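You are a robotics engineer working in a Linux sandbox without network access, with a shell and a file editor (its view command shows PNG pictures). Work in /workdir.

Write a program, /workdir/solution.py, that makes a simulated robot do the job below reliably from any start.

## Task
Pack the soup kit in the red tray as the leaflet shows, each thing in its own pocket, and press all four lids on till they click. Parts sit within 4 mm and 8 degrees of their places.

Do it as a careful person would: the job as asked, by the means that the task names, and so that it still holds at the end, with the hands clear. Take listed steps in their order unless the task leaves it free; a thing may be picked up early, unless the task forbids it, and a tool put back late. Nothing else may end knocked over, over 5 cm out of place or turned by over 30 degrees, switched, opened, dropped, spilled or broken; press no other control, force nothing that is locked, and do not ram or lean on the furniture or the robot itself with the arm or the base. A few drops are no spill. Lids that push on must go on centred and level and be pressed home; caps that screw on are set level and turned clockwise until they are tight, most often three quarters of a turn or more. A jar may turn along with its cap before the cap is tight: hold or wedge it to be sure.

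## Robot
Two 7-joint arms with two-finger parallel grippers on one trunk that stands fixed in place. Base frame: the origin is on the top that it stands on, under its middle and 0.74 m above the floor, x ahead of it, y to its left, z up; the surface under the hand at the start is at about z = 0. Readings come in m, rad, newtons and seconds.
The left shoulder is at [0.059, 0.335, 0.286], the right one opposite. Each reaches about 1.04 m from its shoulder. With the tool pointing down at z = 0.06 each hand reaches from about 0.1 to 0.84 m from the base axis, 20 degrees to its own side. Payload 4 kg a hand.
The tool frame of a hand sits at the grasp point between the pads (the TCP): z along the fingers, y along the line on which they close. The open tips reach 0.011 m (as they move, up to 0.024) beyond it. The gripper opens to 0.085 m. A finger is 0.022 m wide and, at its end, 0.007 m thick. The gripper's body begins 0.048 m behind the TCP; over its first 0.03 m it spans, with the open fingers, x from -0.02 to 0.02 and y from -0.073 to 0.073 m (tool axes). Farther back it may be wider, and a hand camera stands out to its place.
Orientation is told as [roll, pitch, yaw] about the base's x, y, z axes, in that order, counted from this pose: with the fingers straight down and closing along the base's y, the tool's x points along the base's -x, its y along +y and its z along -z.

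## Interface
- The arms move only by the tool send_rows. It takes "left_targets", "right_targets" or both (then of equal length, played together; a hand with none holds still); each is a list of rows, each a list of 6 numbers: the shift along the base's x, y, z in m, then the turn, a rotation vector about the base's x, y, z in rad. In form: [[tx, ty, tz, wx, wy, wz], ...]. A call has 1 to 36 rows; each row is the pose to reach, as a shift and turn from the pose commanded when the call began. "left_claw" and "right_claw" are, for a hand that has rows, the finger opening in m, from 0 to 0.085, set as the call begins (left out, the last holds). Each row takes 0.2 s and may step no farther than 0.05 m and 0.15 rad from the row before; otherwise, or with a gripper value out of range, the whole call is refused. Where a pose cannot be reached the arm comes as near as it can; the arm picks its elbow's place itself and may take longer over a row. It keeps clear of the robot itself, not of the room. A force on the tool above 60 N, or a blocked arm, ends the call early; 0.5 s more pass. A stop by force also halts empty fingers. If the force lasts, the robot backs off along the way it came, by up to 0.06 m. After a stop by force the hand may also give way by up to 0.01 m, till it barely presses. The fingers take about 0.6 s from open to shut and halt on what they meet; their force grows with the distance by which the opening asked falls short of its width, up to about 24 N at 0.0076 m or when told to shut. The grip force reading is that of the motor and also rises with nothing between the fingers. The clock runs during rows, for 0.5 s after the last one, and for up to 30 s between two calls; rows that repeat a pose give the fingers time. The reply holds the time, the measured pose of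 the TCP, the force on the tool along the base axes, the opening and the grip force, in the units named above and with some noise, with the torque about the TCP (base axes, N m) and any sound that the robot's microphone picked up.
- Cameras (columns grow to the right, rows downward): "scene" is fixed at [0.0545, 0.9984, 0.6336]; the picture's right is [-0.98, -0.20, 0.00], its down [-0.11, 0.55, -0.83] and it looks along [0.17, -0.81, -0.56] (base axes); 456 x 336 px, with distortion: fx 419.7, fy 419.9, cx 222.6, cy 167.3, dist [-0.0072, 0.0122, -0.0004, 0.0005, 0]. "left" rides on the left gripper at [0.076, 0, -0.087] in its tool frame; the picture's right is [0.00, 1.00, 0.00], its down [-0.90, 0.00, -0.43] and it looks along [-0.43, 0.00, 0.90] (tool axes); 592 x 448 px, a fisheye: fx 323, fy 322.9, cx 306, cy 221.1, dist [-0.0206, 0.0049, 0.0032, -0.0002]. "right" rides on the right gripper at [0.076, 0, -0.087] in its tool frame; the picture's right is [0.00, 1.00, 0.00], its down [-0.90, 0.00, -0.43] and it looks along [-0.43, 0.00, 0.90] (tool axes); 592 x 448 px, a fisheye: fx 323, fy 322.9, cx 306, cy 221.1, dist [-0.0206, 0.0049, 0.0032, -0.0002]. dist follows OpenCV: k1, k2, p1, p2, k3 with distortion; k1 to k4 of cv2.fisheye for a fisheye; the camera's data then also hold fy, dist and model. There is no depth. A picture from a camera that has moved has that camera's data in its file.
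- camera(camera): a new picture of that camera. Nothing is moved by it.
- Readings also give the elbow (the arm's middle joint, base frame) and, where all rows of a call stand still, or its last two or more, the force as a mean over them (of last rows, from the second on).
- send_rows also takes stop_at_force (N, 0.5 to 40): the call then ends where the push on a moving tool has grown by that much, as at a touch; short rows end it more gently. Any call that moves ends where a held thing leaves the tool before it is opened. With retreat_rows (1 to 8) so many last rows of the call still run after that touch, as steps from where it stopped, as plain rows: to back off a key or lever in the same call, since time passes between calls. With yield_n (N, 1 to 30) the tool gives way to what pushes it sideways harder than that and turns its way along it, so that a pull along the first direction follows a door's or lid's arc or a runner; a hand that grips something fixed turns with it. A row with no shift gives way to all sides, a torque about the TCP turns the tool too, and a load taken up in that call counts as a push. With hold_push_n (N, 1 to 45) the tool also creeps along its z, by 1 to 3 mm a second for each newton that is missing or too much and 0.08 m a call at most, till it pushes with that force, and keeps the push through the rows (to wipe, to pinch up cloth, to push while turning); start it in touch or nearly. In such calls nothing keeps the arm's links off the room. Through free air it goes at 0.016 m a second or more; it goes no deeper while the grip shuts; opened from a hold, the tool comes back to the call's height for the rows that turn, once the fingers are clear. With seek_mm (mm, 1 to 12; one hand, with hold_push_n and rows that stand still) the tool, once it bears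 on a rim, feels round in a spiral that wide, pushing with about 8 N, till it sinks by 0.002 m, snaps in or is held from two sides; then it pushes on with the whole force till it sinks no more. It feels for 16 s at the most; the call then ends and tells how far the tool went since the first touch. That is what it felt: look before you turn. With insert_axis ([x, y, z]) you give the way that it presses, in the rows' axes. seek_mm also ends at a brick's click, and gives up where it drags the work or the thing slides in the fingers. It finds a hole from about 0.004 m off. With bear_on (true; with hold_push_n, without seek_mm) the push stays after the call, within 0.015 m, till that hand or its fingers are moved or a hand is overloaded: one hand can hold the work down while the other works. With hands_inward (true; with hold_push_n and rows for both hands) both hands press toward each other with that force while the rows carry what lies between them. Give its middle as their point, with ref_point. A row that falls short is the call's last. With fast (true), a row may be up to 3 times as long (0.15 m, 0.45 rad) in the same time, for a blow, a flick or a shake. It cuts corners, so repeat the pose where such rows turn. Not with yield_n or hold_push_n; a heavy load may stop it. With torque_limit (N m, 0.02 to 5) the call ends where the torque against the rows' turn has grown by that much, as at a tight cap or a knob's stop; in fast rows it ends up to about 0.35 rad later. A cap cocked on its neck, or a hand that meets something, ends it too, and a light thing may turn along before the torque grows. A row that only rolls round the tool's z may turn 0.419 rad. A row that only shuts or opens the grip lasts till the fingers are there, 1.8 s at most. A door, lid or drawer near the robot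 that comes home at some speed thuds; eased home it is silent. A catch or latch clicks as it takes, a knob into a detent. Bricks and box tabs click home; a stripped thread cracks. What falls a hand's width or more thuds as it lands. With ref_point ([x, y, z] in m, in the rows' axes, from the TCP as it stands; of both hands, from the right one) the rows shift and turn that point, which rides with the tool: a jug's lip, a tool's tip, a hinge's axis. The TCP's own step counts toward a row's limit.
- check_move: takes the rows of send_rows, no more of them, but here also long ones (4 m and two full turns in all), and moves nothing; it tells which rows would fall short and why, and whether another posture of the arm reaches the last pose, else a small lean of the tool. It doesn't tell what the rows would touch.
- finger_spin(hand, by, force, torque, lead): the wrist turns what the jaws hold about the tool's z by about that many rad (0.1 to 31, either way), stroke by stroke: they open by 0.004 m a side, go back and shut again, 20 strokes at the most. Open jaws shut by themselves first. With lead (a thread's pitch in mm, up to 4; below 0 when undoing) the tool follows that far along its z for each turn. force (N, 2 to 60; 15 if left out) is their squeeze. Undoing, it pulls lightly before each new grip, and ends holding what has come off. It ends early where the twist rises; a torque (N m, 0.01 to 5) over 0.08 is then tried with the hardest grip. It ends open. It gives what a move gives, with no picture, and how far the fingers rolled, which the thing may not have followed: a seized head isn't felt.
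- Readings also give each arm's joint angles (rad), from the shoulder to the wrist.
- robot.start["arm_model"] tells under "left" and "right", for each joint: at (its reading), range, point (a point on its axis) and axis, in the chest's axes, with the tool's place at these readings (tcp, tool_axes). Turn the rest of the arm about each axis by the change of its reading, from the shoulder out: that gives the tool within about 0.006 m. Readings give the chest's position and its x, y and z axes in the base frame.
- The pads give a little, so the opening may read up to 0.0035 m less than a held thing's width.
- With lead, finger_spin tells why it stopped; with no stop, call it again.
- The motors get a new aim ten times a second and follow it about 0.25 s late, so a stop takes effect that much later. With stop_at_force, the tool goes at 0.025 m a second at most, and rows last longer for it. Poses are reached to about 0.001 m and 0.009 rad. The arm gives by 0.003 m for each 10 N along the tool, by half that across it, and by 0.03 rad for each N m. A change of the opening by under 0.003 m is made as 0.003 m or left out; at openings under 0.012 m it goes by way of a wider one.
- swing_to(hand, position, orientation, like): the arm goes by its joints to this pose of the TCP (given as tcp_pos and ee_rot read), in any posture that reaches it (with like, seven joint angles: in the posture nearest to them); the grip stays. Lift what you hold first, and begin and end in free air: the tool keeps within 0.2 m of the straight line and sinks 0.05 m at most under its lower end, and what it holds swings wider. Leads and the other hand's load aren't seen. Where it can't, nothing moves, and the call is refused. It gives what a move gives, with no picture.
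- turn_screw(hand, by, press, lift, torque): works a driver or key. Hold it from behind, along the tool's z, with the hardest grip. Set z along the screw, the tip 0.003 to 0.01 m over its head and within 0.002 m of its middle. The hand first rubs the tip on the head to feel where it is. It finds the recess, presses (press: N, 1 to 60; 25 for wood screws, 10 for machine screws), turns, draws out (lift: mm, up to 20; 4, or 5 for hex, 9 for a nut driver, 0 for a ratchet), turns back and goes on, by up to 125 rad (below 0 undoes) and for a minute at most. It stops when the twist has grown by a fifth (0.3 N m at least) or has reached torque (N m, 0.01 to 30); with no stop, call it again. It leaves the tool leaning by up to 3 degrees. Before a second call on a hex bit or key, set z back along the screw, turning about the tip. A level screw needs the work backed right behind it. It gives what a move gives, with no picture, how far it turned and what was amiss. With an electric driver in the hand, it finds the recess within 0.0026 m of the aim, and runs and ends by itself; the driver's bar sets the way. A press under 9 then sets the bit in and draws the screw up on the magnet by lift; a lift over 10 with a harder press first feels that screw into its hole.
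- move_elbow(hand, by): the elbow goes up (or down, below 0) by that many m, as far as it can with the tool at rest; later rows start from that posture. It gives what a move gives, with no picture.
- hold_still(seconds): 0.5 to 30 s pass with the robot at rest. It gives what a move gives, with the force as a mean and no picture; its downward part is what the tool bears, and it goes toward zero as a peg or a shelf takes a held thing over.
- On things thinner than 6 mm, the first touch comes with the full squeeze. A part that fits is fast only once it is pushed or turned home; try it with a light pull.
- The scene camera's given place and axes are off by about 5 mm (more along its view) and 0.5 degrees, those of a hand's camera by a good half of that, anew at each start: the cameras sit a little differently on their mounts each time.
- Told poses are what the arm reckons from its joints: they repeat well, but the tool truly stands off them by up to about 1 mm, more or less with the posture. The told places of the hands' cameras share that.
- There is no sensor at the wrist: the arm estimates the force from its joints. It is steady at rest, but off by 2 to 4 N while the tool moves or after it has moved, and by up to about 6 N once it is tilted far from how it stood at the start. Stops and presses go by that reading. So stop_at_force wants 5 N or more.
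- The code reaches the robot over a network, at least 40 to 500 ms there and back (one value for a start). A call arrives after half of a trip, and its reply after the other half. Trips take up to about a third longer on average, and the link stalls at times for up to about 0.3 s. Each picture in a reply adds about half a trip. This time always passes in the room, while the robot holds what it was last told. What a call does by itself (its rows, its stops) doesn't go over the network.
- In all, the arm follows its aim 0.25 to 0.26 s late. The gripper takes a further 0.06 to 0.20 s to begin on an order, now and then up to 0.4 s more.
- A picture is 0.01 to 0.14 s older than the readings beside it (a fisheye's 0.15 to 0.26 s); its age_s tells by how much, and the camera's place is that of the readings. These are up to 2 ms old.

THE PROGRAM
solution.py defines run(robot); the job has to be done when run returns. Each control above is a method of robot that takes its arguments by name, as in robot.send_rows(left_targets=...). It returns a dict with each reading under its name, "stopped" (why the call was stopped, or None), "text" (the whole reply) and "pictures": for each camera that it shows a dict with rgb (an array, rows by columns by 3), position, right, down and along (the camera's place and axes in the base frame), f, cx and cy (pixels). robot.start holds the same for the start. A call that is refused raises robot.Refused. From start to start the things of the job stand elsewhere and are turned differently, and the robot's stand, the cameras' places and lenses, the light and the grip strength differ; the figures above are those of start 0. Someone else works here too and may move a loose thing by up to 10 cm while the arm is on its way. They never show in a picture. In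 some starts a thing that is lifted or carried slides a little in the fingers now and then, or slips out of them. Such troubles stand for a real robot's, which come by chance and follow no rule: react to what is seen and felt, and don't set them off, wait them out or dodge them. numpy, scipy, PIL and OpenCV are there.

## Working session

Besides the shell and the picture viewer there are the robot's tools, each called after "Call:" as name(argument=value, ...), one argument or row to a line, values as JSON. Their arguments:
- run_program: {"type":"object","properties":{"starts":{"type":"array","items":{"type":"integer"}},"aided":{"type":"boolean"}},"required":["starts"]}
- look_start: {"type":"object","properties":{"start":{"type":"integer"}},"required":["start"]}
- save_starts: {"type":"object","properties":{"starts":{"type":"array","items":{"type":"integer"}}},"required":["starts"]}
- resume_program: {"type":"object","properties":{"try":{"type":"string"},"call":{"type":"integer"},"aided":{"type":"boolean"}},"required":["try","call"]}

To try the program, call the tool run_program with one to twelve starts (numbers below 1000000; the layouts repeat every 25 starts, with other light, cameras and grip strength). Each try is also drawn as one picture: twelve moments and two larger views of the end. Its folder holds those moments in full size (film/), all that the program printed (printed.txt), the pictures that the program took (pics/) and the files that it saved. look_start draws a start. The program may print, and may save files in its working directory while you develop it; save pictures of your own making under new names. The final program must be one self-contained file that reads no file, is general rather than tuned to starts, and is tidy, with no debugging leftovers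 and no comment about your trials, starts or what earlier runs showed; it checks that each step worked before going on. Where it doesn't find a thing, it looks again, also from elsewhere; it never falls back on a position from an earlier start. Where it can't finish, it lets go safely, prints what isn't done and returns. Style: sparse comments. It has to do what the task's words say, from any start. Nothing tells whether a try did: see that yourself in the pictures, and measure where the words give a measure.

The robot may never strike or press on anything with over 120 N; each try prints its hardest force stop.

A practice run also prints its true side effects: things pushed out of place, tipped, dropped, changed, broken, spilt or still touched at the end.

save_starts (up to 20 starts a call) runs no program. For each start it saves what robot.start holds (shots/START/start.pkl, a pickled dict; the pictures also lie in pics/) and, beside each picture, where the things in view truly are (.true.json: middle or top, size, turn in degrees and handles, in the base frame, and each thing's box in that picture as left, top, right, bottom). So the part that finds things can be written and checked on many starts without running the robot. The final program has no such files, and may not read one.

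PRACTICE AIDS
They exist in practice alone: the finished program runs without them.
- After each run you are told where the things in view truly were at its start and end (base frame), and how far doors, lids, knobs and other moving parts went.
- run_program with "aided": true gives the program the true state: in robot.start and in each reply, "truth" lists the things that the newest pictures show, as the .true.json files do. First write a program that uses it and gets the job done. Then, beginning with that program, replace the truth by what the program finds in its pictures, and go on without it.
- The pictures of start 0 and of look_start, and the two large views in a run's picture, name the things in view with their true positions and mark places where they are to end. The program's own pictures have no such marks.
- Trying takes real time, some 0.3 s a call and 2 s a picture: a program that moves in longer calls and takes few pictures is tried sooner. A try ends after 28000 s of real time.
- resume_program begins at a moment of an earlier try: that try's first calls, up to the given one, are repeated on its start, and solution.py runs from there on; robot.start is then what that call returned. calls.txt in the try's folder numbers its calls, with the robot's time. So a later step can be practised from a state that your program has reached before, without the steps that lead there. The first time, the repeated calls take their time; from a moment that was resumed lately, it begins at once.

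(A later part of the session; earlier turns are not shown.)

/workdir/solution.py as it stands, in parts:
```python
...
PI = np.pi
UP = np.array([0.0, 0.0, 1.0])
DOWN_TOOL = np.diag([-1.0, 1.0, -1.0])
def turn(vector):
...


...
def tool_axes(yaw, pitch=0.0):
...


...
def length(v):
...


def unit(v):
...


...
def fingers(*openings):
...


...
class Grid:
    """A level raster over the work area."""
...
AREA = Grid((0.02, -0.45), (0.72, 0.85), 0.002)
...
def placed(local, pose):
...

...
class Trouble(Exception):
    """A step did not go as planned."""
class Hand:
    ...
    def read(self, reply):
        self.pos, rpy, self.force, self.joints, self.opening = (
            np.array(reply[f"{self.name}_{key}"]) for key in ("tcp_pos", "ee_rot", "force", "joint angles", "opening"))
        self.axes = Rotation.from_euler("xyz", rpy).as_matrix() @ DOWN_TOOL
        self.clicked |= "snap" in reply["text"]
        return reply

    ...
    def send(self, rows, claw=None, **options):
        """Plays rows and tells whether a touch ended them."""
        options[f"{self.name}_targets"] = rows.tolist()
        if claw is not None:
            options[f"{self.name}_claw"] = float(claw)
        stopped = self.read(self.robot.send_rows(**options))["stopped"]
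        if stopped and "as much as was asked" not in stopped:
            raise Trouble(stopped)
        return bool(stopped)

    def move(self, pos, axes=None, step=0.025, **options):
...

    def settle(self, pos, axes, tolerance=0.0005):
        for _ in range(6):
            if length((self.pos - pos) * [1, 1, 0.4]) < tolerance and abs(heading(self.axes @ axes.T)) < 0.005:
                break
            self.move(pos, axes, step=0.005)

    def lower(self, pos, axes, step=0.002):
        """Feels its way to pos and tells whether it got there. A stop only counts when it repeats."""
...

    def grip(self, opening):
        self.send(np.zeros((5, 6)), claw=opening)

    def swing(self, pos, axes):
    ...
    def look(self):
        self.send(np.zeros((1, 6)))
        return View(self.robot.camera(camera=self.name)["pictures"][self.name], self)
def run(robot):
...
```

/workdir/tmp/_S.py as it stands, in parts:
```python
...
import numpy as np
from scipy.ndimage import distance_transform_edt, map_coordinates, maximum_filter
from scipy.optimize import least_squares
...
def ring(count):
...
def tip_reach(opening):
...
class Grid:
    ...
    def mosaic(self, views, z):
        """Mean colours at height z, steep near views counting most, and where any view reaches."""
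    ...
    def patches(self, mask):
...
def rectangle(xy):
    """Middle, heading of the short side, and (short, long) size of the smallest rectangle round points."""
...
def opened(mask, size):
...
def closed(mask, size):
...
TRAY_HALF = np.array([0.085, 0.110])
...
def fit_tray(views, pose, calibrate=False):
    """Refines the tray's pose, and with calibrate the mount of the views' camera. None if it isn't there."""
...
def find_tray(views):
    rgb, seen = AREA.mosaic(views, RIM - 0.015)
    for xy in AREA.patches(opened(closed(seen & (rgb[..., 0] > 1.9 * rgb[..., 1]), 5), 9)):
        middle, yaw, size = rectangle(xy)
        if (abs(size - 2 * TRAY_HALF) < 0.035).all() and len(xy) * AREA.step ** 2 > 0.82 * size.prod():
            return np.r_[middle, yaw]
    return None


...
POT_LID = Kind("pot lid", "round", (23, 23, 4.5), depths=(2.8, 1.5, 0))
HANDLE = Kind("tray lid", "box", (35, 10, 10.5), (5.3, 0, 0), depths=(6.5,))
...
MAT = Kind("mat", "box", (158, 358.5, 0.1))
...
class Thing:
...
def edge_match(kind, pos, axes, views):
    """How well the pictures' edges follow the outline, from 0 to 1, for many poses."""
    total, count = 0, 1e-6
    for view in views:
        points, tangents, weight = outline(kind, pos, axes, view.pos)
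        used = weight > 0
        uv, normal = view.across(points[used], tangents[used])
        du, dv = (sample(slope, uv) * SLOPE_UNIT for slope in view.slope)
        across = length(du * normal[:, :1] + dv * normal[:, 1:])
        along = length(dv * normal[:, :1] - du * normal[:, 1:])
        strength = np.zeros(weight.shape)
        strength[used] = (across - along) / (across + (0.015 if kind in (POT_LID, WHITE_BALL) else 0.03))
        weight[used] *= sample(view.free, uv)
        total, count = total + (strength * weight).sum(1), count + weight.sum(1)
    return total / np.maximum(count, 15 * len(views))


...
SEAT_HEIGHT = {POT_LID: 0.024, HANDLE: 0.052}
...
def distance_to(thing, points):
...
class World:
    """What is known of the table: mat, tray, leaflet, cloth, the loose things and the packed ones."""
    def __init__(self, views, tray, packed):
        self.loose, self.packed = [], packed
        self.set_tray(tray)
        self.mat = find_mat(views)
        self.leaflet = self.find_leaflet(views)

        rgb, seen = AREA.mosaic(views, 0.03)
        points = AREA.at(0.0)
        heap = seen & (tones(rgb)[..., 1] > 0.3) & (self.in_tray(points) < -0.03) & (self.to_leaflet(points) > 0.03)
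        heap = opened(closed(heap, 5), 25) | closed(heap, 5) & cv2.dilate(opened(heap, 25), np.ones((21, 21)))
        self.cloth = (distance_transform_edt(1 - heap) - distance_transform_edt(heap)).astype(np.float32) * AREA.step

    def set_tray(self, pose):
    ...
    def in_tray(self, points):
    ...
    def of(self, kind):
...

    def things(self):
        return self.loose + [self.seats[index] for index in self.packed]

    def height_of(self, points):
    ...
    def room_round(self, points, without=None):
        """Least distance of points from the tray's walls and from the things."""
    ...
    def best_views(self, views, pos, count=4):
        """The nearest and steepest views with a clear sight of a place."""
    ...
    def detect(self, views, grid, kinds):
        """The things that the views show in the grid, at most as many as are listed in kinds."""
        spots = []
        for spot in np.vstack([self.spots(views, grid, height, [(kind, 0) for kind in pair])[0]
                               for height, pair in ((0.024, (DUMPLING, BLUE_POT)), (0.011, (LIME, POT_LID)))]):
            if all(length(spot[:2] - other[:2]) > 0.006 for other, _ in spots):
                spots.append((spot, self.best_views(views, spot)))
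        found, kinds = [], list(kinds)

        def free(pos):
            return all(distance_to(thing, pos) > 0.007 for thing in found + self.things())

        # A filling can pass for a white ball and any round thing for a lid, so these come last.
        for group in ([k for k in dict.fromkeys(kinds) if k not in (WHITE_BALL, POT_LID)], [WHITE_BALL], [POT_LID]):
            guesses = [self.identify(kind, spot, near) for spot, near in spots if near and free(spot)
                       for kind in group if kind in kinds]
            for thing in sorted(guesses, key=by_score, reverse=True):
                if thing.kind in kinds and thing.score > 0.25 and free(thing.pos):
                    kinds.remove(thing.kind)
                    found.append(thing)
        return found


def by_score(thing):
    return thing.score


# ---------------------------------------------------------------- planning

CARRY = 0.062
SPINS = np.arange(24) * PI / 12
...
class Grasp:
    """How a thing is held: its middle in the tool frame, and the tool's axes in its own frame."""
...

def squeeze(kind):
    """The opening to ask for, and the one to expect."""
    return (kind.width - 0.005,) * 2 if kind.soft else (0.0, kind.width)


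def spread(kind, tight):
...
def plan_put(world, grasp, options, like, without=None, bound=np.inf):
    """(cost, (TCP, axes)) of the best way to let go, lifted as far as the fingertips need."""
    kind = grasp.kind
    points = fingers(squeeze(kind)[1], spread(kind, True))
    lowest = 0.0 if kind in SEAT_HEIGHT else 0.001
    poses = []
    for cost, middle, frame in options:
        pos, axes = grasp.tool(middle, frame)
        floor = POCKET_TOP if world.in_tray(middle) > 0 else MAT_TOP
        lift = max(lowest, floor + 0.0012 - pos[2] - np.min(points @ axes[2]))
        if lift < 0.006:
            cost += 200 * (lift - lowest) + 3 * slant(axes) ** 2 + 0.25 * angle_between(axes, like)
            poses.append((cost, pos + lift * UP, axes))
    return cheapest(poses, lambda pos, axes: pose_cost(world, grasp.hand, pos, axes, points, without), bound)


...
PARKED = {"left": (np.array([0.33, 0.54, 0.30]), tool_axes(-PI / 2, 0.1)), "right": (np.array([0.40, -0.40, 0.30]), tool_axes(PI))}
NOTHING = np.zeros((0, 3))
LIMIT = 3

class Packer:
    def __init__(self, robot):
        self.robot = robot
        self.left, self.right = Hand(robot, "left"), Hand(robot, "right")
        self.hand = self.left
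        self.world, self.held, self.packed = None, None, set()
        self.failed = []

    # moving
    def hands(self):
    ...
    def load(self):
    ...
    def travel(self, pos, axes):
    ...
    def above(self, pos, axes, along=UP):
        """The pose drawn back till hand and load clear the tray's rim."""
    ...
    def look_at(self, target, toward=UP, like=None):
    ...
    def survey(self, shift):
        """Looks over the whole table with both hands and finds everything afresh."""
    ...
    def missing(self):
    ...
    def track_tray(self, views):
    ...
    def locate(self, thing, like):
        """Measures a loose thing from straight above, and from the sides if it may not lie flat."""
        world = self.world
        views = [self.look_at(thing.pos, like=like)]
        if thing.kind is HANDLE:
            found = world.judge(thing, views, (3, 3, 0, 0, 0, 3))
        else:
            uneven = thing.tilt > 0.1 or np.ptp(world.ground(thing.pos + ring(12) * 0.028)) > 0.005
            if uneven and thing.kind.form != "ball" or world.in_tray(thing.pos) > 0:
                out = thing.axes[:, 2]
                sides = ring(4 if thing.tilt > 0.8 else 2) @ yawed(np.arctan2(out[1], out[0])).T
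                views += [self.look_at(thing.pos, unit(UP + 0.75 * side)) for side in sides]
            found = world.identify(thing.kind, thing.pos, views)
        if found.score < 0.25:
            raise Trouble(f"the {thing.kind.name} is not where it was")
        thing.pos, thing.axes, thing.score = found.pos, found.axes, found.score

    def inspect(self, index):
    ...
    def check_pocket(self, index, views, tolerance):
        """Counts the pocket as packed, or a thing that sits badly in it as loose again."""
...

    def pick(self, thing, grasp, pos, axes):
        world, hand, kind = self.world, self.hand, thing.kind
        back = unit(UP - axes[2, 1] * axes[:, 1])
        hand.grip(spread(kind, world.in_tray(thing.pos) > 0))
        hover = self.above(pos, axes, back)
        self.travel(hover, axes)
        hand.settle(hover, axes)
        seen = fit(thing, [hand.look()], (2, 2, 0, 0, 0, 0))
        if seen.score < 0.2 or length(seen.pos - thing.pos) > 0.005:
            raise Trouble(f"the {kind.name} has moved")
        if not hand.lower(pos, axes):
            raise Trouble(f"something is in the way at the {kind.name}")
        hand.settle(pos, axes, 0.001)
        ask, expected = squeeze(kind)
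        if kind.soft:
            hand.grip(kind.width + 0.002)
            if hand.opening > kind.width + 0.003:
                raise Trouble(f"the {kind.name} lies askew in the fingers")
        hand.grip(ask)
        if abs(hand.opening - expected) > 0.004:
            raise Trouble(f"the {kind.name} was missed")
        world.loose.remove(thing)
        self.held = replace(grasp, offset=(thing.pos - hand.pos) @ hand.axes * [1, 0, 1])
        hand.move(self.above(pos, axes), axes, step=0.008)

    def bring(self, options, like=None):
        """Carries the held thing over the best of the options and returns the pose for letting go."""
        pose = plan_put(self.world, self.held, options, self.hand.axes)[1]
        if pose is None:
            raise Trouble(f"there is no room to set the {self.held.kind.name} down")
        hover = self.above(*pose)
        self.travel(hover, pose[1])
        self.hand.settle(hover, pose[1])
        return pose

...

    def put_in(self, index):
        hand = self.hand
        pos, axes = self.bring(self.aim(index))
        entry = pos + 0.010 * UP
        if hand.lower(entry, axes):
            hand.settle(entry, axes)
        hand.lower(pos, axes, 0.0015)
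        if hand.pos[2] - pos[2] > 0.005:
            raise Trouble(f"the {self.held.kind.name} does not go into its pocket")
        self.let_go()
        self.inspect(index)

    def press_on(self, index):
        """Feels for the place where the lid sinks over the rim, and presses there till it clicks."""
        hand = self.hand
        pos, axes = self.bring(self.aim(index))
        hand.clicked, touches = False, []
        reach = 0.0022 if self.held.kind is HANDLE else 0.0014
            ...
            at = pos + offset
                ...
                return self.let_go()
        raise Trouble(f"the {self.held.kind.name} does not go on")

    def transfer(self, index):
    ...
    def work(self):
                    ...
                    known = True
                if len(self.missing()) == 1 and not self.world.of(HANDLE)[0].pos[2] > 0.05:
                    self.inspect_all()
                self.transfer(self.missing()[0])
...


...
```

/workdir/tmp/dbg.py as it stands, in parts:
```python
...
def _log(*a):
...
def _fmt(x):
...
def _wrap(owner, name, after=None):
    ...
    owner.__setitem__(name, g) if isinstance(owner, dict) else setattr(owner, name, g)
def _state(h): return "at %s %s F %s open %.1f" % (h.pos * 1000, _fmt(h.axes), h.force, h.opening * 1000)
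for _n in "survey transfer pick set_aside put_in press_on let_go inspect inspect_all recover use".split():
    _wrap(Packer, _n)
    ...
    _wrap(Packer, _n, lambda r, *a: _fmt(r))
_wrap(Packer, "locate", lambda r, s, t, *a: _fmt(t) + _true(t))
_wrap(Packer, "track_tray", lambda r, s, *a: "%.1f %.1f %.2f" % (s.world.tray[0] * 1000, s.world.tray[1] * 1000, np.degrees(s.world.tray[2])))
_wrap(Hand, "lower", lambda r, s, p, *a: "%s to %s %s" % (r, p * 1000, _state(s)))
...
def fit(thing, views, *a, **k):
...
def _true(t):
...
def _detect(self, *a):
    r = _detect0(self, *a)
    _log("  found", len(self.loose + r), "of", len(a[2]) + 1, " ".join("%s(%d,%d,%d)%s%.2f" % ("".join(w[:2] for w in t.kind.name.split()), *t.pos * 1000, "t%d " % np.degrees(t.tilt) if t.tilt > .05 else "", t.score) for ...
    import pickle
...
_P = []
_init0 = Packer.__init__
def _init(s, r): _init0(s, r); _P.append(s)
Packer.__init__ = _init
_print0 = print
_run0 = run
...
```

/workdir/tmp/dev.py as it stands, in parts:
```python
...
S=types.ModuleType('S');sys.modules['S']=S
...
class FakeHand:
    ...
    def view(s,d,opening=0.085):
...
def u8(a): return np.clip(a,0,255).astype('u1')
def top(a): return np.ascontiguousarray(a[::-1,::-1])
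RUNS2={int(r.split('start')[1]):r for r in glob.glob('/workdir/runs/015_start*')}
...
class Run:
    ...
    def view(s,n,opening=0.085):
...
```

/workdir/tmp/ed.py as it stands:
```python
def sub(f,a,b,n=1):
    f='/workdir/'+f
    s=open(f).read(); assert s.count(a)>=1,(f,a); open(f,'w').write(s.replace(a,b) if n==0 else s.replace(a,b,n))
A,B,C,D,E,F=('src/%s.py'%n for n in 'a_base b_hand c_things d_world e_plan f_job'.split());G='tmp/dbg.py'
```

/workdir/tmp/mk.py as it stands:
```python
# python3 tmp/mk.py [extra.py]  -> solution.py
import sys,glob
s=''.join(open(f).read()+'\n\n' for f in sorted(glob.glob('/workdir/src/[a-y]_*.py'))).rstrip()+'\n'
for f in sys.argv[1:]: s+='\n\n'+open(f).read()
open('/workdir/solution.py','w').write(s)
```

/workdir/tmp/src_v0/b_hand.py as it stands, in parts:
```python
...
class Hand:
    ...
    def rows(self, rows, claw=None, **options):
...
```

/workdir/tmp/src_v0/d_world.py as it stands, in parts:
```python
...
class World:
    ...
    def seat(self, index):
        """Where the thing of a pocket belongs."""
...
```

```bash
cd /workdir/tmp; cat > a.py <<'EOF'
from ed import *
# hand
sub(B,'''        self.pos, rpy, self.force, self.joints, self.opening = (
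            np.array(reply[f"{self.name}_{key}"]) for key in ("tcp_pos", "ee_rot", "force", "joint angles", "opening"))''',
'''        keys = "tcp_pos", "ee_rot", "force", "joint angles", "opening", "finger_force"
        self.pos, rpy, self.force, self.joints, self.opening, self.pinch = (np.array(reply[f"{self.name}_{key}"]) for key in keys)''')
sub(B,'''if stopped and "as much as was asked" not in stopped:''','''if stopped and rows.any() and "as much as was asked" not in stopped:''')
sub(B,'''    def grip(self, opening):
        self.send(np.zeros((5, 6)), claw=opening)
''','''    def pause(self):
        self.send(np.zeros((1, 6)))

    def grip(self, opening):
        self.send(np.zeros((5, 6)), claw=opening)

    def clasp(self, force, narrowest):
        """Shuts by the smallest steps that the gripper makes, till the pads press with this force."""
        for step in (0.0022, 0.0026, 0.0028, 0.0028):
            self.grip(self.opening - step)
            readings = [self.pinch]
            for _ in range(2):
                self.pause()
                readings.append(self.pinch)
            if np.mean(readings) > force or self.opening < narrowest:
                break
''')
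sub(B,'''        self.send(np.zeros((1, 6)))
        return View''','''        self.pause()
        return View''')
# things
sub(C,"    total, count = 0, 1e-6\n","    total, count = np.zeros(len(pos)), 1e-6\n")
# plan
sub(E,'''def squeeze(kind):
    """The opening to ask for, and the one to expect."""
    return (kind.width - 0.005,) * 2 if kind.soft else (0.0, kind.width)
''','''def held_width(kind):
    return kind.width - 0.0025 * kind.soft
''')
sub(E,"squeeze(kind)[1]","held_width(kind)",0)
# world
sub(D,"self.loose, self.packed = [], packed","self.loose, self.strays, self.packed = [], [], packed")
sub(D,"return self.loose + [self.seats","return self.loose + self.strays + [self.seats")
sub(D,'''        return found


def by_score''','''        return found

    def note_strays(self, view, pos):
        """Looks round a place for things that someone has put there since the survey."""
        self.strays = []
        kinds = [thing.kind for thing in self.loose if thing.kind not in SEAT_HEIGHT]
        self.strays = [thing for thing in self.detect([view], Grid(pos[:2] - 0.08, pos[:2] + 0.08, 0.002), kinds) if thing.score > 0.4]


def by_score''')
# job
sub(F,'''        if found.score < 0.25:
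            raise Trouble(f"the {thing.kind.name} is not where it was")
        thing.pos, thing.axes, thing.score = found.pos, found.axes, found.score
''','''        if found.score < (0.15 if thing.kind.patches else 0.28):
            raise Trouble(f"the {thing.kind.name} is not where it was")
        thing.pos, thing.axes = found.pos, found.axes
        world.note_strays(views[0], thing.pos)
''')
sub(F,'''        world = self.world
        views = [self.look_at(placed(np.array([x, y, 0.03]), world.tray)) for x in (-0.035, 0.035) for y in (-0.05, 0.05)]
        self.track_tray(views)
        for index in sorted(self.packed)[3:]:
            self.check_pocket(index, world.best_views(views, world.seats[index].pos, 3), 0.004)
''','''        """Checks all the food once more before the tray is shut."""
        world, views = self.world, []
        indices = sorted(self.packed)[6:]
        for pos in (world.seats[index].pos for index in indices):
            if all(unit(view.pos - pos)[2] < 0.93 for view in world.best_views(views, pos)):
                views.append(self.look_at(pos))
        self.track_tray(views)
        for index in indices:
            self.check_pocket(index, world.best_views(views, world.seats[index].pos, 3), 0.004)
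''')
sub(F,'''        seen = fit(thing, [hand.look()], (2, 2, 0, 0, 0, 0))
        if seen.score < 0.2 or length(seen.pos - thing.pos) > 0.005:
            raise Trouble(f"the {kind.name} has moved")
        if not hand.lower(pos, axes):
            raise Trouble(f"something is in the way at the {kind.name}")
        hand.settle(pos, axes, 0.001)
        ask, expected = squeeze(kind)
        if kind.soft:
            hand.grip(kind.width + 0.002)
            if hand.opening > kind.width + 0.003:
                raise Trouble(f"the {kind.name} lies askew in the fingers")
        hand.grip(ask)
        if abs(hand.opening - expected) > 0.004:
            raise Trouble(f"the {kind.name} was missed")
''','''        view = hand.look()
        seen = fit(thing, [view], (2, 2, 0, 0, 0, 0))
        if seen.score < 0.15 or length(seen.pos - thing.pos) > 0.005:
            raise Trouble(f"the {kind.name} has moved")
        world.note_strays(view, thing.pos)
        tips = pos + fingers(float(hand.opening)) @ axes.T
        if any(distance_to(stray, tips).min() < 0 for stray in world.strays) or not hand.lower(pos, axes):
            raise Trouble(f"something is in the way at the {kind.name}")
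        hand.settle(pos, axes, 0.001)
        self.close_on(kind)
''')
sub(F,'''    def pick(self''','''    def close_on(self, kind):
        """Lids are gripped hard, to be pressed on; food is held as lightly as will do."""
        hand = self.hand
        if kind in SEAT_HEIGHT:
            hand.grip(0.0)
        elif kind.form == "round" and not kind.soft:
            hand.grip(kind.width - 0.006)
        else:
            hand.grip(kind.width + (0.0005 if kind.soft else 0.002))
            if hand.opening > kind.width + 0.004:
                raise Trouble(f"the {kind.name} lies askew in the fingers")
            hand.clasp(0.45 if kind.soft else 1.5, kind.width - 0.006)
        if not -0.006 < hand.opening - kind.width < 0.004 or hand.pinch < 0.3:
            raise Trouble(f"the {kind.name} was missed")

    def pick(self''')
sub(F,"def bring(self, options, like=None):","def bring(self, options):")
sub(F,'''    def put_in(self''','''    def turn_over(self):
        """Passes a pot lid to the other hand, which takes it from the far side."""
        giver, taker = self.hands()
        grasp, meeting = self.held, np.array([0.42, 0.0, 0.28])
        self.travel(*PARKED[giver.name])
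        taker.grip(spread(POT_LID, False))
        axes = turn([-giver.side * PI / 2, 0, 0]) @ tool_axes(giver.side * PI / 2)
        giver.swing(meeting - axes @ grasp.offset, axes)
        middle = giver.pos + giver.axes @ grasp.offset
        axes = turn([-taker.side * PI / 2, 0, 0]) @ DOWN_TOOL
        grasp = Grasp(taker, POT_LID, UP * grasp.offset[2], DOWN_TOOL)
        pos = middle - axes @ grasp.offset
        taker.swing(pos - 0.08 * axes[:, 2], axes)
        for back in (0.02, 0, 0):
            taker.slide(pos - back * axes[:, 2])
        taker.grip(0.0)
        giver.grip(spread(POT_LID, False))
        giver.slide(giver.pos - 0.08 * giver.axes[:, 2])
        self.hand, self.held = taker, grasp
        for hand in (giver, taker):
            hand.swing(*PARKED[hand.name])

    def put_in(self''')
sub(B,'''    def settle(self''','''    def slide(self, pos):
        shifts = np.linspace(0, pos - self.pos, 12)
        self.send(np.c_[shifts, 0 * shifts])

    def settle(self''')
sub(F,'''        raise Trouble(f"the {self.held.kind.name} does not go on")
''','''        if self.held.kind is POT_LID and min(touches) > 0.0048:  # it lies on the rim with its top
            hand.move(self.above(pos, axes), axes, step=0.008)
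            self.turn_over()
        raise Trouble(f"the {self.held.kind.name} does not go on")
''')
sub(F,"LIMIT = 3","LIMIT = 6")
sub(F,"self.failed = []\n","self.taken, self.failed = None, []\n")
sub(F,'''                if len(self.missing()) == 1 and not self.world.of(HANDLE)[0].pos[2] > 0.05:
''','''                if len(self.missing()) == 1 and not self.world.covered():
''')
sub(D,'''    def things(self):''','''    def covered(self):
        return any(self.in_tray(handle.pos) > -0.085 and handle.pos[2] > 0.04 for handle in self.of(HANDLE))

    def things(self):''')
# dbg
sub(G,'''    _log("  found", len''','''    if a[1] is not AREA:
        if r: _log("  strays", *map(_fmt, r))
        return r
    _log("  found", len''')
sub(G,'''_state(h): return "at %s %s F %s open %.1f" % (h.pos * 1000, _fmt(h.axes), h.force, h.opening * 1000)''','''_state(h): return "at %s %s F %s open %.1f/%.1fN" % (h.pos * 1000, _fmt(h.axes), h.force, h.opening * 1000, h.pinch)''')
sub(G,"recover use","recover use turn_over")
sub(G,'''_wrap(Packer, "locate", lambda r, s, t, *a: _fmt(t) + _true(t))''','''_wrap(Packer, "locate", lambda r, s, t, *a: _fmt(t) + _true(t))
_wrap(World, "identify", None) if 0 else None''')
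sub(G,'''_wrap(World, "identify", None) if 0 else None\n''','')
sub(F,"thing.pos, thing.axes = found.pos, found.axes","thing.pos, thing.axes, thing.score = found.pos, found.axes, found.score")
sub(G,'''def _init(s, r): _init0(s, r); _P.append(s)''','''def _init(s, r):
    _init0(s, r); _P.append(s)
    if "_resume" in globals(): _resume(s)''')
EOF
python3 a.py; cat > r1.py <<'EOF'
def _resume(p):
    p.packed.update(range(18))
EOF
cd ..; python3 tmp/mk.py tmp/dbg.py tmp/r1.py; python3 -c "import ast;ast.parse(open('solution.py').read())"; grep -n "SLIDE\|left the" runs/029_start6/texts.txt | head -3; sed -n 600,625p runs/029_start6/log.txt | cut -c1-160
```

```text
 843 1728.3   locate <egg [560.8 526.7  11.5] tilt 0 yaw 0 s0.81> | true braised quail egg [0.2 0.3 0.5] 
 843 1728.3   plan [<left off [ 0.  0. 19.] pitch 0>, [[560.8 526.7  30.5], ax(yaw 105 slant 0)], True] 
 843 1728.3   pick <egg [560.8 526.7  11.5] tilt 0 yaw 0 s0.81> <left off [ 0.  0. 19.] pitch 0> [560.8 526.7  30.5] ax(yaw 105 slant 0)
 844 1732.7    grip 35.2 -> at [540.7 599.9  94.5] ax(yaw 105 slant 0) F [-0.5  1.2 -0.1] open 34.9 
 845 1734.4    settle err [ 0.4 -0.1 -0.4] 
 847 1735.5    fit in pick <egg [561.1 526.4  11.5] tilt 0 yaw 0 s0.83> moved [ 0.3 -0.3  0. ] colour 0.07  | true braised quail egg [-0.1  0.6  0.5]
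 849 1743.8    lower True to [560.8 526.7  30.5] at [560.7 526.8  30.8] ax(yaw 105 slant 0) F [-1.8  0.9  0.6] open 34.9 
 849 1743.8    settle err [-0.1  0.1  0.3] 
 850 1746.2    grip 0.0 -> at [560.7 526.8  30.8] ax(yaw 105 slant 0) F [-1.9  1.   0.7] open 23.7 
 851 1748.8   put_in 17
 855 1757.5    held braised quail egg true offset in tool [-0.8  0.5 -0.9] open 23.7
 855 1757.5    fit in check_hold <egg [339.8 129.5  93.8] tilt 0 yaw 180 s0.56> moved [0.  0.  0.7] colour 0.23  | true braised quail egg [-0.8 -0.5  0.2]
 855 1757.5    track_tray 382.7 172.3 0.11 
 857 1761.9     settle err [-0.   0.1  0.3] 
 857 1761.9    bring [[447.8  86.4  70.8], ax(yaw 180 slant 0)] 
 858 1764.6    lower True to [447.8  86.4  80.8] at [448.2  85.9  80.4] ax(yaw -180 slant 0) F [-0.3  0.3 -0.7] open 23.7 
 859 1765.9    settle err [-0.3 -0.1  0.2] 
 860 1768.4    lower True to [447.8  86.4  70.8] at [447.6  86.6  70.8] ax(yaw 180 slant 0) F [-1.1  0.1  0.1] open 23.7 
 860 1768.4    let_go
 861 1770.7     grip 26.2 -> at [447.7  86.5  71. ] ax(yaw 180 slant 0) F [-0.9  0.2  0. ] open 25.9 
 862 1772.9    inspect 17
 870 1785.9     track_tray 383.1 171.3 -0.09 
 870 1785.9     fit in check_pocket <egg [450.4  87.4  24.5] tilt 0 yaw 90 s0.65> moved [2.5 2.3 0. ] colour 0.14  | true braised quail egg [0.6 0.6 1.5]
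 870 1785.9     fit in check_pocket <egg [450.2  87.8  26.3] tilt 0 yaw 90 s0.67> moved [-0.2  0.3  1.8] colour 0.14  | true braised quail egg [ 0.8  0.2 -0.3]
 870 1785.9  inspect_all
 883 1802.0   track_tray 383.2 171.2 -0.18 
```

```bash
cd /workdir/tmp; cat > b.py <<'EOF'
from dev import *
import pickle,glob
out=[]
for run in ('029_start1','029_start6'):
    R=Run('/workdir/runs/'+run)
    ns=list(R.meta)
    d=pickle.load(open(sorted(glob.glob('/workdir/runs/'+run+'/world*.pkl'))[-1],'rb'))
    w=S.World.__new__(S.World);w.loose=[];w.packed=set();w.set_tray(d['tray']);w.mat=d['mat'];w.cloth=d['cloth'];w.leaflet=S.Thing(S.LEAFLET,*d['leaf'])
    for sel in (ns[7:23],ns[-6:]):
        V=[R.view(n) for n in sel]
        t=S.fit_tray(V,w.tray);w.set_tray(t);print(t*1000)
        c=w.seats[17].pos
        G=S.Grid(c[:2]-[0.06,0.03],c[:2]+[0.03,0.06],0.0002)
        rgb,_=G.mosaic(w.best_views(V,c,1),S.POCKET_TOP)
        im=top(u8(rgb*1.5))
        pr=lambda p:(np.array(im.shape[:2])-1-(p[...,:2]-G.lo)/G.step)[...,::-1]
        for s in w.seats[16:18]:
            for r in (0.0,0.015):
                for u in pr(s.pos+S.ring(24)*r): cv2.circle(im,tuple(np.round(u).astype(int)),1,(0,255,255),-1)
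        out.append(im)
    T=R.meta[ns[-1]]['truth']
    for o in T:
        p=np.array(o['centre']);s=min(w.seats[:-1],key=lambda s:np.linalg.norm(s.pos-p));print(o['name'],(p-s.pos)*1000,round(np.linalg.norm((p-s.pos)[:2])*1000,1),o['tilt'],o['yaw'])
cv2.imwrite('v.png',np.hstack([o[:450,:450] for o in out])[:,:,::-1])
EOF
python3 b.py; python3 - <<'EOF'
import json
for o in json.load(open('/workdir/start0/pics/000_scene.json')).items(): print(str(o)[:200])
EOF
ls ../start0/pics; python3 -c "
import json,glob
f=glob.glob('/workdir/shots/6/pics/*scene*.true.json')[0]
d=json.load(open(f));d=d if isinstance(d,list) else d.get('things',d)
for o in d:
    if 'egg' in o['name'] or 'lime' in o['name']: print(o)"
```

```text
[382.77 171.55   0.95]
[383.85 171.97  -0.87]
black soup ball [ 0.08  0.01 -0.  ] 0.1 0 -50.0
black soup ball [-0.88 -1.99 -0.  ] 2.2 0 5.0
black soup ball [ 0.15  0.01 -0.  ] 0.2 0 114.0
white fish ball [-0.92 -0.02 -0.  ] 0.9 0 -134.0
white fish ball [ 1.12 -0.02 -0.  ] 1.1 0 115.0
white fish ball [-0.85 -1.02 -0.  ] 1.3 0 -100.0
fried tofu piece [1.23 0.98 0.  ] 1.6 0 180.0
fried tofu piece [ 1.19 -1.02  0.  ] 1.6 0 0.0
dumpling [ 0.23 -0.98 -0.  ] 1.0 0 164.0
dumpling [ 0.19  0.02 -0.  ] 0.2 0 -27.0
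small lime [ 0.23 -0.94 -0.  ] 1.0 143 103.0
braised quail egg [0.23 1.09 0.5 ] 1.1 180 -15.0
white seasoning pot [ 0.09  0.07 -0.  ] 0.1 0 -91.0
yellow seasoning pot [-0.86 -1.93 -0.  ] 2.1 0 54.0
blue seasoning pot [ 0.19  0.07 -0.  ] 0.2 0 178.0
pot lid [ 0.09  0.07 -0.  ] 0.1 0 118.0
[382.02 171.5    1.3 ]
[383.17 171.24  -2.7 ]
black soup ball [-1.4   0.71 -0.  ] 1.6 0 -143.0
black soup ball [ 0.71 -0.29 -0.  ] 0.8 0 50.0
black soup ball [-1.17  0.71 -0.  ] 1.4 0 -127.0
white fish ball [-0.4   0.59 -0.  ] 0.7 0 -134.0
white fish ball [-0.29  1.59 -0.  ] 1.6 0 161.0
white fish ball [-1.17 -0.41 -0.  ] 1.2 0 -53.0
fried tofu piece [ 1.05 -0.4   0.  ] 1.1 0 -180.0
fried tofu piece [0.94 0.6  0.  ] 1.1 0 -90.0
dumpling [ 1.05 -0.28 -0.  ] 1.1 0 -76.0
dumpling [-0.06  0.72 -0.  ] 0.7 0 -15.0
small lime [ 0.06 -0.16 -0.  ] 0.2 0 60.0
braised quail egg [3.06 2.93 1.5 ] 4.2 30 -91.0
white seasoning pot [-0.37  1.89 -0.  ] 1.9 0 -68.0
yellow seasoning pot [-1.22  0.89 -0.  ] 1.5 0 58.0
blue seasoning pot [ 0.94  0.89 -0.  ] 1.3 0 -120.0
pot lid [-1.22  0.89 -0.  ] 1.5 0 76.0
('position', [0.0545, 0.9984, 0.6336])
('right', [-0.9799, -0.1995, 0.0])
('down', [-0.1121, 0.5508, -0.8271])
('along', [0.165, -0.8105, -0.5621])
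('f', 419.7)
('cx', 222.6)
('cy', 167.3)
('fy', 419.9)
('dist', [-0.0072, 0.0122, -0.0004, 0.0005, 0])
('model', 'radial')
('age_s', 0.082)
000_left.json
000_left.png
000_right.json
000_right.png
000_scene.json
000_scene.png
{'name': 'small lime', 'centre': [0.375, 0.54, 0.013], 'size': [0.028, 0.028, 0.026], 'yaw': 75.0, 'tilt': 0, 'foot_top_z': [0.0, 0.026], 'box': [217, 108, 224, 116]}
{'name': 'braised quail egg', 'centre': [0.561, 0.527, 0.012], 'size': [0.024, 0.024, 0.023], 'yaw': -168.0, 'tilt': 45, 'foot_top_z': [-0.007, 0.03], 'box': [260, 94, 267, 99]}
```

View /workdir/tmp/v.png

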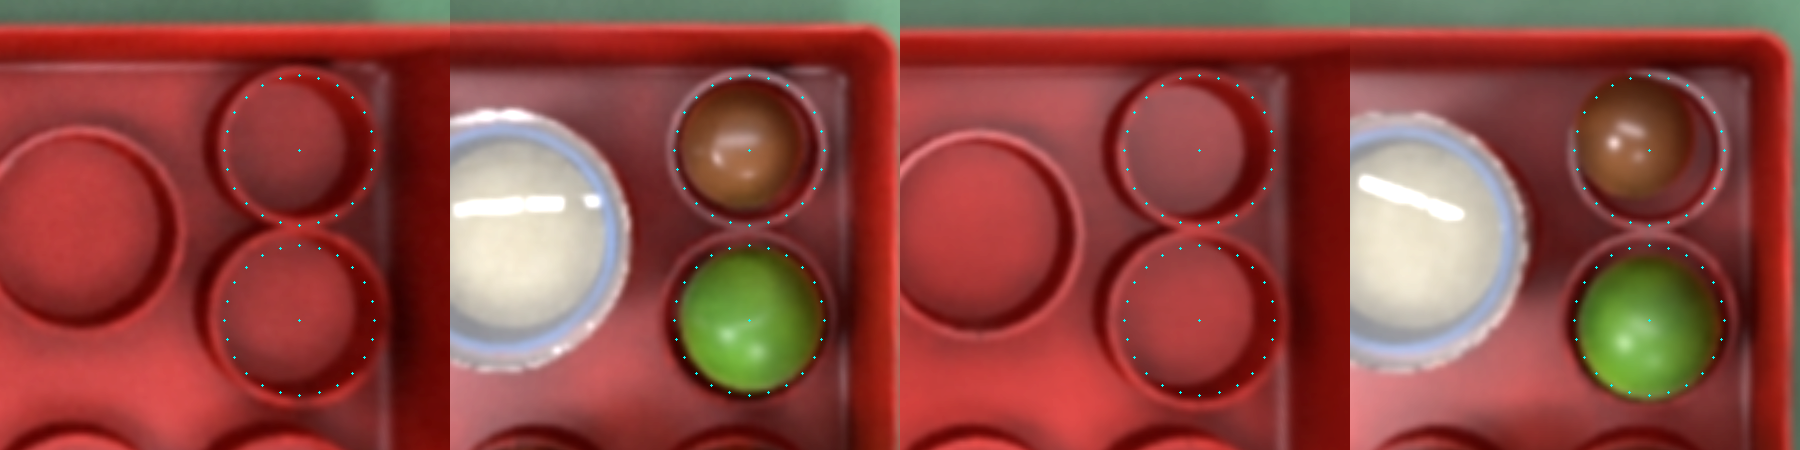

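```bash
cd /workdir/tmp; for s in 1 6; do grep -A14 -E "put_in (6|7|8|9|10|11|12|13|16|17)$" ../runs/029_start$s/log.txt | grep -E "put_in|bring" | awk '{$1="";$2="";printf "%s", $0; if ($0 ~ /bring/) print ""}'; done; cat > c.py <<'EOF'
from dev import *
import itertools,sys
w=S.World.__new__(S.World);w.loose=[];w.strays=[];w.set_tray(np.array([0.382,0.072,0]));w.mat=(np.array([0.38,0.1]),0,S.MAT.half[:2])
for index,packed in ((17,range(16)),(17,range(17)),(16,list(range(16))+[17]),(6,range(6))):
    w.packed=set(packed);seat=w.seats[index];k=seat.kind;res=[]
    pts=S.fingers(k.width,k.width+0.003)
    inward=S.unit(np.sign(np.r_[w.tray[:2]-seat.pos[:2],0]))
    for side,pitch,depth,rise in itertools.product((0,3,6,8),(-36,-24,-12,0,12,24,36),(5,3.5,2),(0.001,0.005,0.01,0.016)):
        best=(-1,)
        for yaw in np.radians(np.arange(0,360,5)):
            ax=S.tool_axes(yaw,np.radians(pitch));off=np.array([side/1000,0,S.tip_reach(k.width)-depth/1000])
            p=seat.pos+rise*S.UP-ax@off+pts@ax.T
            if w.height_of(p)<0.001: continue
            best=max(best,(w.room_round(p),np.degrees(yaw)))
        res.append((round(best[0]*1000,1),side,pitch,depth,rise,best[-1]))
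    print(index,len(packed))
    for side in (0,3,6,8): print('  ',[tuple(map(float,r)) for r in sorted([r for r in res if r[1]==side],reverse=True)[:3]], 'p0',[tuple(map(float,r)) for r in sorted([r for r in res if r[1]==side and r[2]==0],reverse=True)[:1]])
EOF
python3 c.py
```

```text
  put_in 6  bring [[329. 251.1 46.4], ax(yaw 135 slant 0)]
  put_in 7  bring [[326.4 213. 46.5], ax(yaw 150 slant 0)]
  put_in 8  bring [[326.8 171.1 46.2], ax(yaw 150 slant 0)]
  put_in 9  bring [[367.5 253.4 46.3], ax(yaw -60 slant 0)]
  put_in 10  bring [[366. 213.6 46.2], ax(yaw -135 slant 0)]
  put_in 11  bring [[365.5 172.6 46.2], ax(yaw -45 slant 0)]
  put_in 12  bring [[338.9 89. 57.4], ax(yaw 90 slant 18)]
  put_in 13  bring [[338.5 130.3 57. ], ax(yaw 90 slant 18)]
  put_in 16  bring [[416.4 88.8 46.2], ax(yaw 60 slant 0)]
  put_in 16  bring [[416.1 89.7 47.3], ax(yaw -120 slant 0)]
  put_in 17  bring [[448.5 87.1 70.7], ax(yaw 180 slant 0)]
  put_in 6  bring [[327.2 251.5 46.2], ax(yaw 135 slant 0)]
  put_in 7  bring [[324.4 213.2 46.3], ax(yaw 150 slant 0)]
  put_in 8  bring [[325.4 170.9 46.7], ax(yaw 150 slant 0)]
  put_in 9  bring [[366. 254.3 46.2], ax(yaw 120 slant 0)]
  put_in 10  bring [[364.3 214.7 46.2], ax(yaw 135 slant 0)]
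  put_in 11  bring [[364.8 171.9 46.2], ax(yaw -45 slant 0)]
  put_in 12  bring [[337.4 88.7 55.9], ax(yaw 90 slant 18)]
  put_in 13  bring [[337.8 130.1 57. ], ax(yaw 90 slant 18)]
  put_in 16  bring [[415.5 88.3 46.2], ax(yaw 60 slant 0)]
  put_in 17  bring [[447.8 86.4 70.8], ax(yaw 180 slant 0)]
17 16
   [(-2.2, 0.0, 36.0, 2.0, 0.016, 145.0), (-2.2, 0.0, 36.0, 2.0, 0.01, 145.0), (-2.2, 0.0, -36.0, 2.0, 0.016, 325.0)] p0 [(-4.4, 0.0, 0.0, 5.0, 0.016, 325.0)]
   [(-0.9, 3.0, 36.0, 2.0, 0.016, 145.0), (-1.4, 3.0, 36.0, 3.5, 0.016, 145.0), (-1.4, 3.0, 24.0, 2.0, 0.016, 140.0)] p0 [(-2.7, 3.0, 0.0, 5.0, 0.016, 145.0)]
   [(0.3, 6.0, 24.0, 2.0, 0.016, 140.0), (0.2, 6.0, 24.0, 3.5, 0.016, 140.0), (0.2, 6.0, 12.0, 2.0, 0.016, 140.0)] p0 [(-0.5, 6.0, 0.0, 5.0, 0.016, 140.0)]
   [(0.2, 8.0, 24.0, 2.0, 0.016, 135.0), (-0.2, 8.0, 12.0, 2.0, 0.016, 135.0), (-0.3, 8.0, 12.0, 3.5, 0.016, 140.0)] p0 [(-0.6, 8.0, 0.0, 5.0, 0.016, 140.0)]
17 17
   [(-2.2, 0.0, 36.0, 2.0, 0.016, 145.0), (-2.2, 0.0, 36.0, 2.0, 0.01, 145.0), (-2.2, 0.0, -36.0, 2.0, 0.016, 325.0)] p0 [(-4.4, 0.0, 0.0, 5.0, 0.016, 325.0)]
   [(-0.9, 3.0, 36.0, 2.0, 0.016, 145.0), (-1.4, 3.0, 36.0, 3.5, 0.016, 145.0), (-1.4, 3.0, 24.0, 2.0, 0.016, 140.0)] p0 [(-2.7, 3.0, 0.0, 5.0, 0.016, 145.0)]
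   [(0.1, 6.0, 12.0, 2.0, 0.016, 140.0), (-0.4, 6.0, 24.0, 5.0, 0.016, 140.0), (-0.5, 6.0, 24.0, 3.5, 0.016, 140.0)] p0 [(-0.5, 6.0, 0.0, 5.0, 0.016, 140.0)]
   [(-0.3, 8.0, -12.0, 2.0, 0.016, 140.0), (-0.5, 8.0, -12.0, 3.5, 0.016, 140.0), (-0.6, 8.0, 0.0, 3.5, 0.016, 140.0)] p0 [(-0.6, 8.0, 0.0, 3.5, 0.016, 140.0)]
16 17
   [(5.0, 0.0, 0.0, 2.0, 0.016, 275.0), (4.7, 0.0, 12.0, 2.0, 0.016, 75.0), (4.7, 0.0, -12.0, 2.0, 0.016, 255.00000000000003)] p0 [(5.0, 0.0, 0.0, 2.0, 0.016, 275.0)]
   [(5.0, 3.0, 0.0, 2.0, 0.016, 275.0), (4.9, 3.0, -24.0, 2.0, 0.016, 100.0), (4.7, 3.0, -12.0, 2.0, 0.016, 95.0)] p0 [(5.0, 3.0, 0.0, 2.0, 0.016, 275.0)]
   [(5.7, 6.0, 0.0, 2.0, 0.016, 65.0), (5.3, 6.0, -12.0, 2.0, 0.016, 65.0), (5.0, 6.0, -24.0, 2.0, 0.016, 100.0)] p0 [(5.7, 6.0, 0.0, 2.0, 0.016, 65.0)]
   [(6.6, 8.0, -12.0, 2.0, 0.016, 65.0), (6.0, 8.0, 0.0, 2.0, 0.016, 65.0), (5.8, 8.0, -12.0, 3.5, 0.016, 65.0)] p0 [(6.0, 8.0, 0.0, 2.0, 0.016, 65.0)]
6 6
   [(-0.5, 0.0, 36.0, 2.0, 0.016, 315.0), (-0.5, 0.0, 36.0, 2.0, 0.01, 315.0), (-0.5, 0.0, 36.0, 2.0, 0.005, 315.0)] p0 [(-3.2, 0.0, 0.0, 5.0, 0.016, 315.0)]
   [(1.2, 3.0, 36.0, 2.0, 0.016, 315.0), (1.2, 3.0, 36.0, 2.0, 0.01, 315.0), (0.6, 3.0, 36.0, 3.5, 0.016, 315.0)] p0 [(-1.0, 3.0, 0.0, 5.0, 0.016, 315.0)]
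   [(2.9, 6.0, 36.0, 2.0, 0.016, 315.0), (2.9, 6.0, 36.0, 2.0, 0.01, 315.0), (2.3, 6.0, 36.0, 3.5, 0.016, 315.0)] p0 [(1.1, 6.0, 0.0, 5.0, 0.016, 315.0)]
   [(4.1, 8.0, 36.0, 2.0, 0.016, 315.0), (4.1, 8.0, 36.0, 2.0, 0.01, 315.0), (3.6, 8.0, 24.0, 2.0, 0.016, 315.0)] p0 [(2.5, 8.0, 0.0, 5.0, 0.016, 315.0)]
```

Call:
resume_program(
  try="029_start6",
  call=870,
  aided=true,
)

```text
start 6: the program ran to its end; ended at 2160 s after 161 calls; force stops 0; side effects: none; picture: runs/039_start6/film.png
truly, at the start (base frame, m): black soup ball middle [0.252, 0.386, 0.023], turned 146.0 degrees; black soup ball middle [0.152, 0.345, 0.013], turned 57.0 degrees; black soup ball middle [0.23, 0.482, 0.023], turned -78.0 degrees; white fish ball middle [0.311, 0.334, 0.023], turned -89.0 degrees; white fish ball middle [0.312, 0.407, 0.023], turned -78.0 degrees; white fish ball middle [0.31, 0.479, 0.023], turned -83.0 degrees; fried tofu piece middle [0.391, 0.331, 0.022], turned -115.0 degrees; fried tofu piece middle [0.418, 0.486, 0.022], turned -111.0 degrees; dumpling middle [0.473, 0.33, 0.024], turned -91.0 degrees; dumpling middle [0.419, 0.396, 0.024], turned 16.0 degrees; small lime middle [0.375, 0.54, 0.013], turned 75.0 degrees; braised quail egg middle [0.561, 0.527, 0.012], turned -168.0 degrees; white seasoning pot middle [0.167, 0.421, 0.013], turned -54.0 degrees; yellow seasoning pot middle [0.172, 0.165, 0.013], turned 88.0 degrees; blue seasoning pot middle [0.232, 0.322, 0.023], turned -106.0 degrees; pot lid middle [0.178, -0.025, 0.011], turned 116.0 degrees
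truly, at the end (base frame, m): black soup ball middle [0.364, 0.256, 0.026], turned -143.0 degrees; black soup ball middle [0.366, 0.213, 0.026], turned 50.0 degrees; black soup ball middle [0.364, 0.172, 0.026], turned -127.0 degrees; white fish ball middle [0.323, 0.256, 0.026], turned -134.0 degrees; white fish ball middle [0.323, 0.215, 0.026], turned 161.0 degrees; white fish ball middle [0.322, 0.171, 0.026], turned -53.0 degrees; fried tofu piece middle [0.326, 0.087, 0.025], turned -180.0 degrees; fried tofu piece middle [0.326, 0.13, 0.025], turned -90.0 degrees; dumpling middle [0.372, 0.087, 0.027], turned -76.0 degrees; dumpling middle [0.371, 0.13, 0.027], turned -15.0 degrees; small lime middle [0.414, 0.085, 0.026], turned 60.0 degrees; braised quail egg middle [0.451, 0.088, 0.026], turned -91.0 degrees; white seasoning pot middle [0.431, 0.247, 0.026], turned -68.0 degrees; yellow seasoning pot middle [0.43, 0.188, 0.026], turned 58.0 degrees; blue seasoning pot middle [0.432, 0.13, 0.026], turned -120.0 degrees; pot lid middle [0.43, 0.188, 0.037], turned 76.0 degrees
23 Trouble: the tray is not in sight
46 Trouble: the tray is not in sight
69 Trouble: the tray is not in sight
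92 Trouble: the tray is not in sight
115 Trouble: the tray is not in sight
138 Trouble: the tray is not in sight
161 Trouble: the tray is not in sight
161 Not done: tray lid
calls 161 t 2159.7 cpu 5
```

```bash
cd /workdir/tmp; cat > b.py <<'EOF'
from dev import *
from scipy.ndimage import binary_fill_holes
R=Run('/workdir/runs/039_start6')
V=[R.view(n) for n in list(R.meta)[:7]]
rgb,seen=S.AREA.mosaic(V,S.RIM-0.015)
m=seen&(rgb[...,0]>1.9*rgb[...,1])
a=S.opened(S.closed(m,5),9);b=S.opened(binary_fill_holes(S.closed(m,5)),9)
cv2.imwrite('v.png',np.vstack([top(u8(rgb))[:,:,::-1]]+[np.dstack([top(x.astype('u1')*255)]*3) for x in (a,b)]))
for xy in S.AREA.patches(b): print(S.rectangle(xy),len(xy)*4e-6/S.rectangle(xy)[2].prod())
EOF
python3 b.py
```

```text
(array([0.15, 0.67]), np.float64(-1.5707963267948966), array([0.21, 0.27])) 0.7586134746826614
(array([0.39, 0.17]), np.float64(0.0), array([0.19, 0.23])) 0.9553062178588126
(array([0.58, 0.2 ]), np.float64(0.0), array([0.02, 0.03])) 0.9423076923076923
```

View /workdir/tmp/v.png

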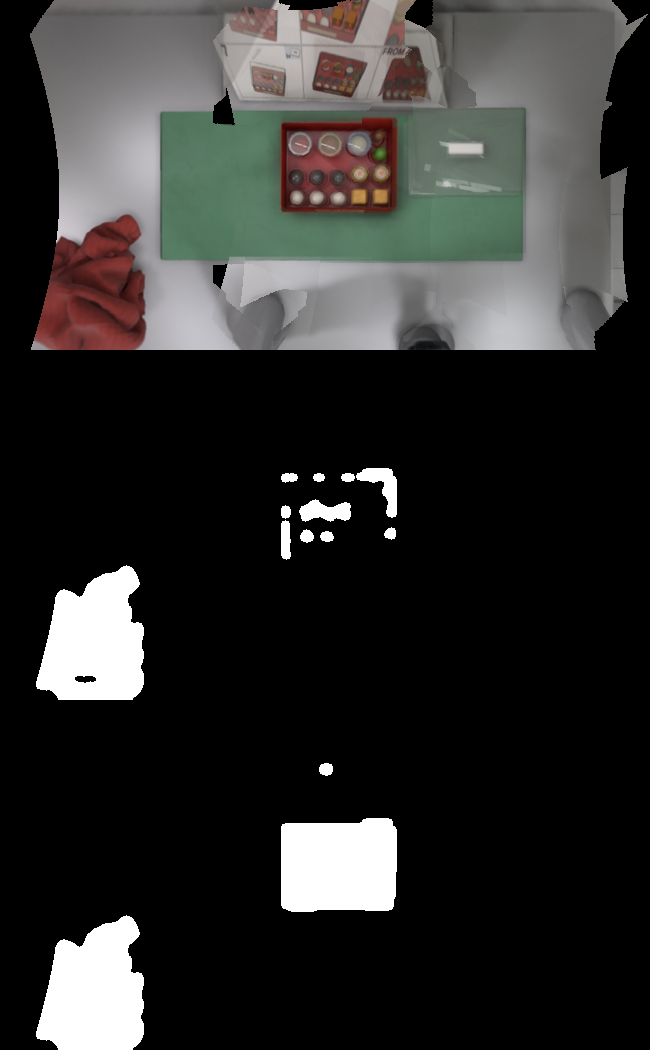

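```bash
cd /workdir/tmp; cat > a.py <<'EOF'
from ed import *
sub(A,'''    for xy in AREA.patches(opened(closed(seen & (rgb[..., 0] > 1.9 * rgb[..., 1]), 5), 9)):
        middle, yaw, size = rectangle(xy)
        if (abs(size - 2 * TRAY_HALF) < 0.035).all() and len(xy) * AREA.step ** 2 > 0.82 * size.prod():
            return np.r_[middle, yaw]
    return None
''','''    best, pose = 0.82, None
    for xy in AREA.patches(opened(binary_fill_holes(closed(seen & (rgb[..., 0] > 1.9 * rgb[..., 1]), 5)), 9)):
        middle, yaw, size = rectangle(xy)
        filled = len(xy) * AREA.step ** 2 / size.prod()
        if (abs(size - 2 * TRAY_HALF) < 0.035).all() and filled > best:
            best, pose = filled, np.r_[middle, yaw]
    return pose
''')
sub(A,"import distance_transform_edt","import binary_fill_holes, distance_transform_edt")
EOF
python3 a.py; cd ..; python3 tmp/mk.py tmp/dbg.py tmp/r1.py; cd tmp; cat > b.py <<'EOF'
from dev import *
for r in sorted(glob.glob('/workdir/runs/029_*')):
    try:
        R=Run(r);print(r,S.find_tray([R.view(n) for n in list(R.meta)[:7]])*1000)
    except Exception as e: print(r,e)
for s in RUNS2: print(s,S.find_tray(views(RUNS2[s])[0][:7])*1000)
EOF
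python3 b.py
```

```text
/workdir/runs/029_start1 [388. 170.   0.]
/workdir/runs/029_start10 [386. 171.   0.]
/workdir/runs/029_start2 [385. 173.   0.]
/workdir/runs/029_start21 [387. 172.   0.]
/workdir/runs/029_start3 [387. 170.   0.]
/workdir/runs/029_start6 [388. 170.   0.]
/workdir/runs/029_start7 [387. 171.   0.]
/workdir/runs/029_start9 [388. 170.   0.]
27 [382. 169.   0.]
47 [389.  70.   0.]
44 [386.  70.   0.]
49 [386.98 171.61  13.51]
33 [389.  71.   0.]
38 [385.  69.   0.]
```

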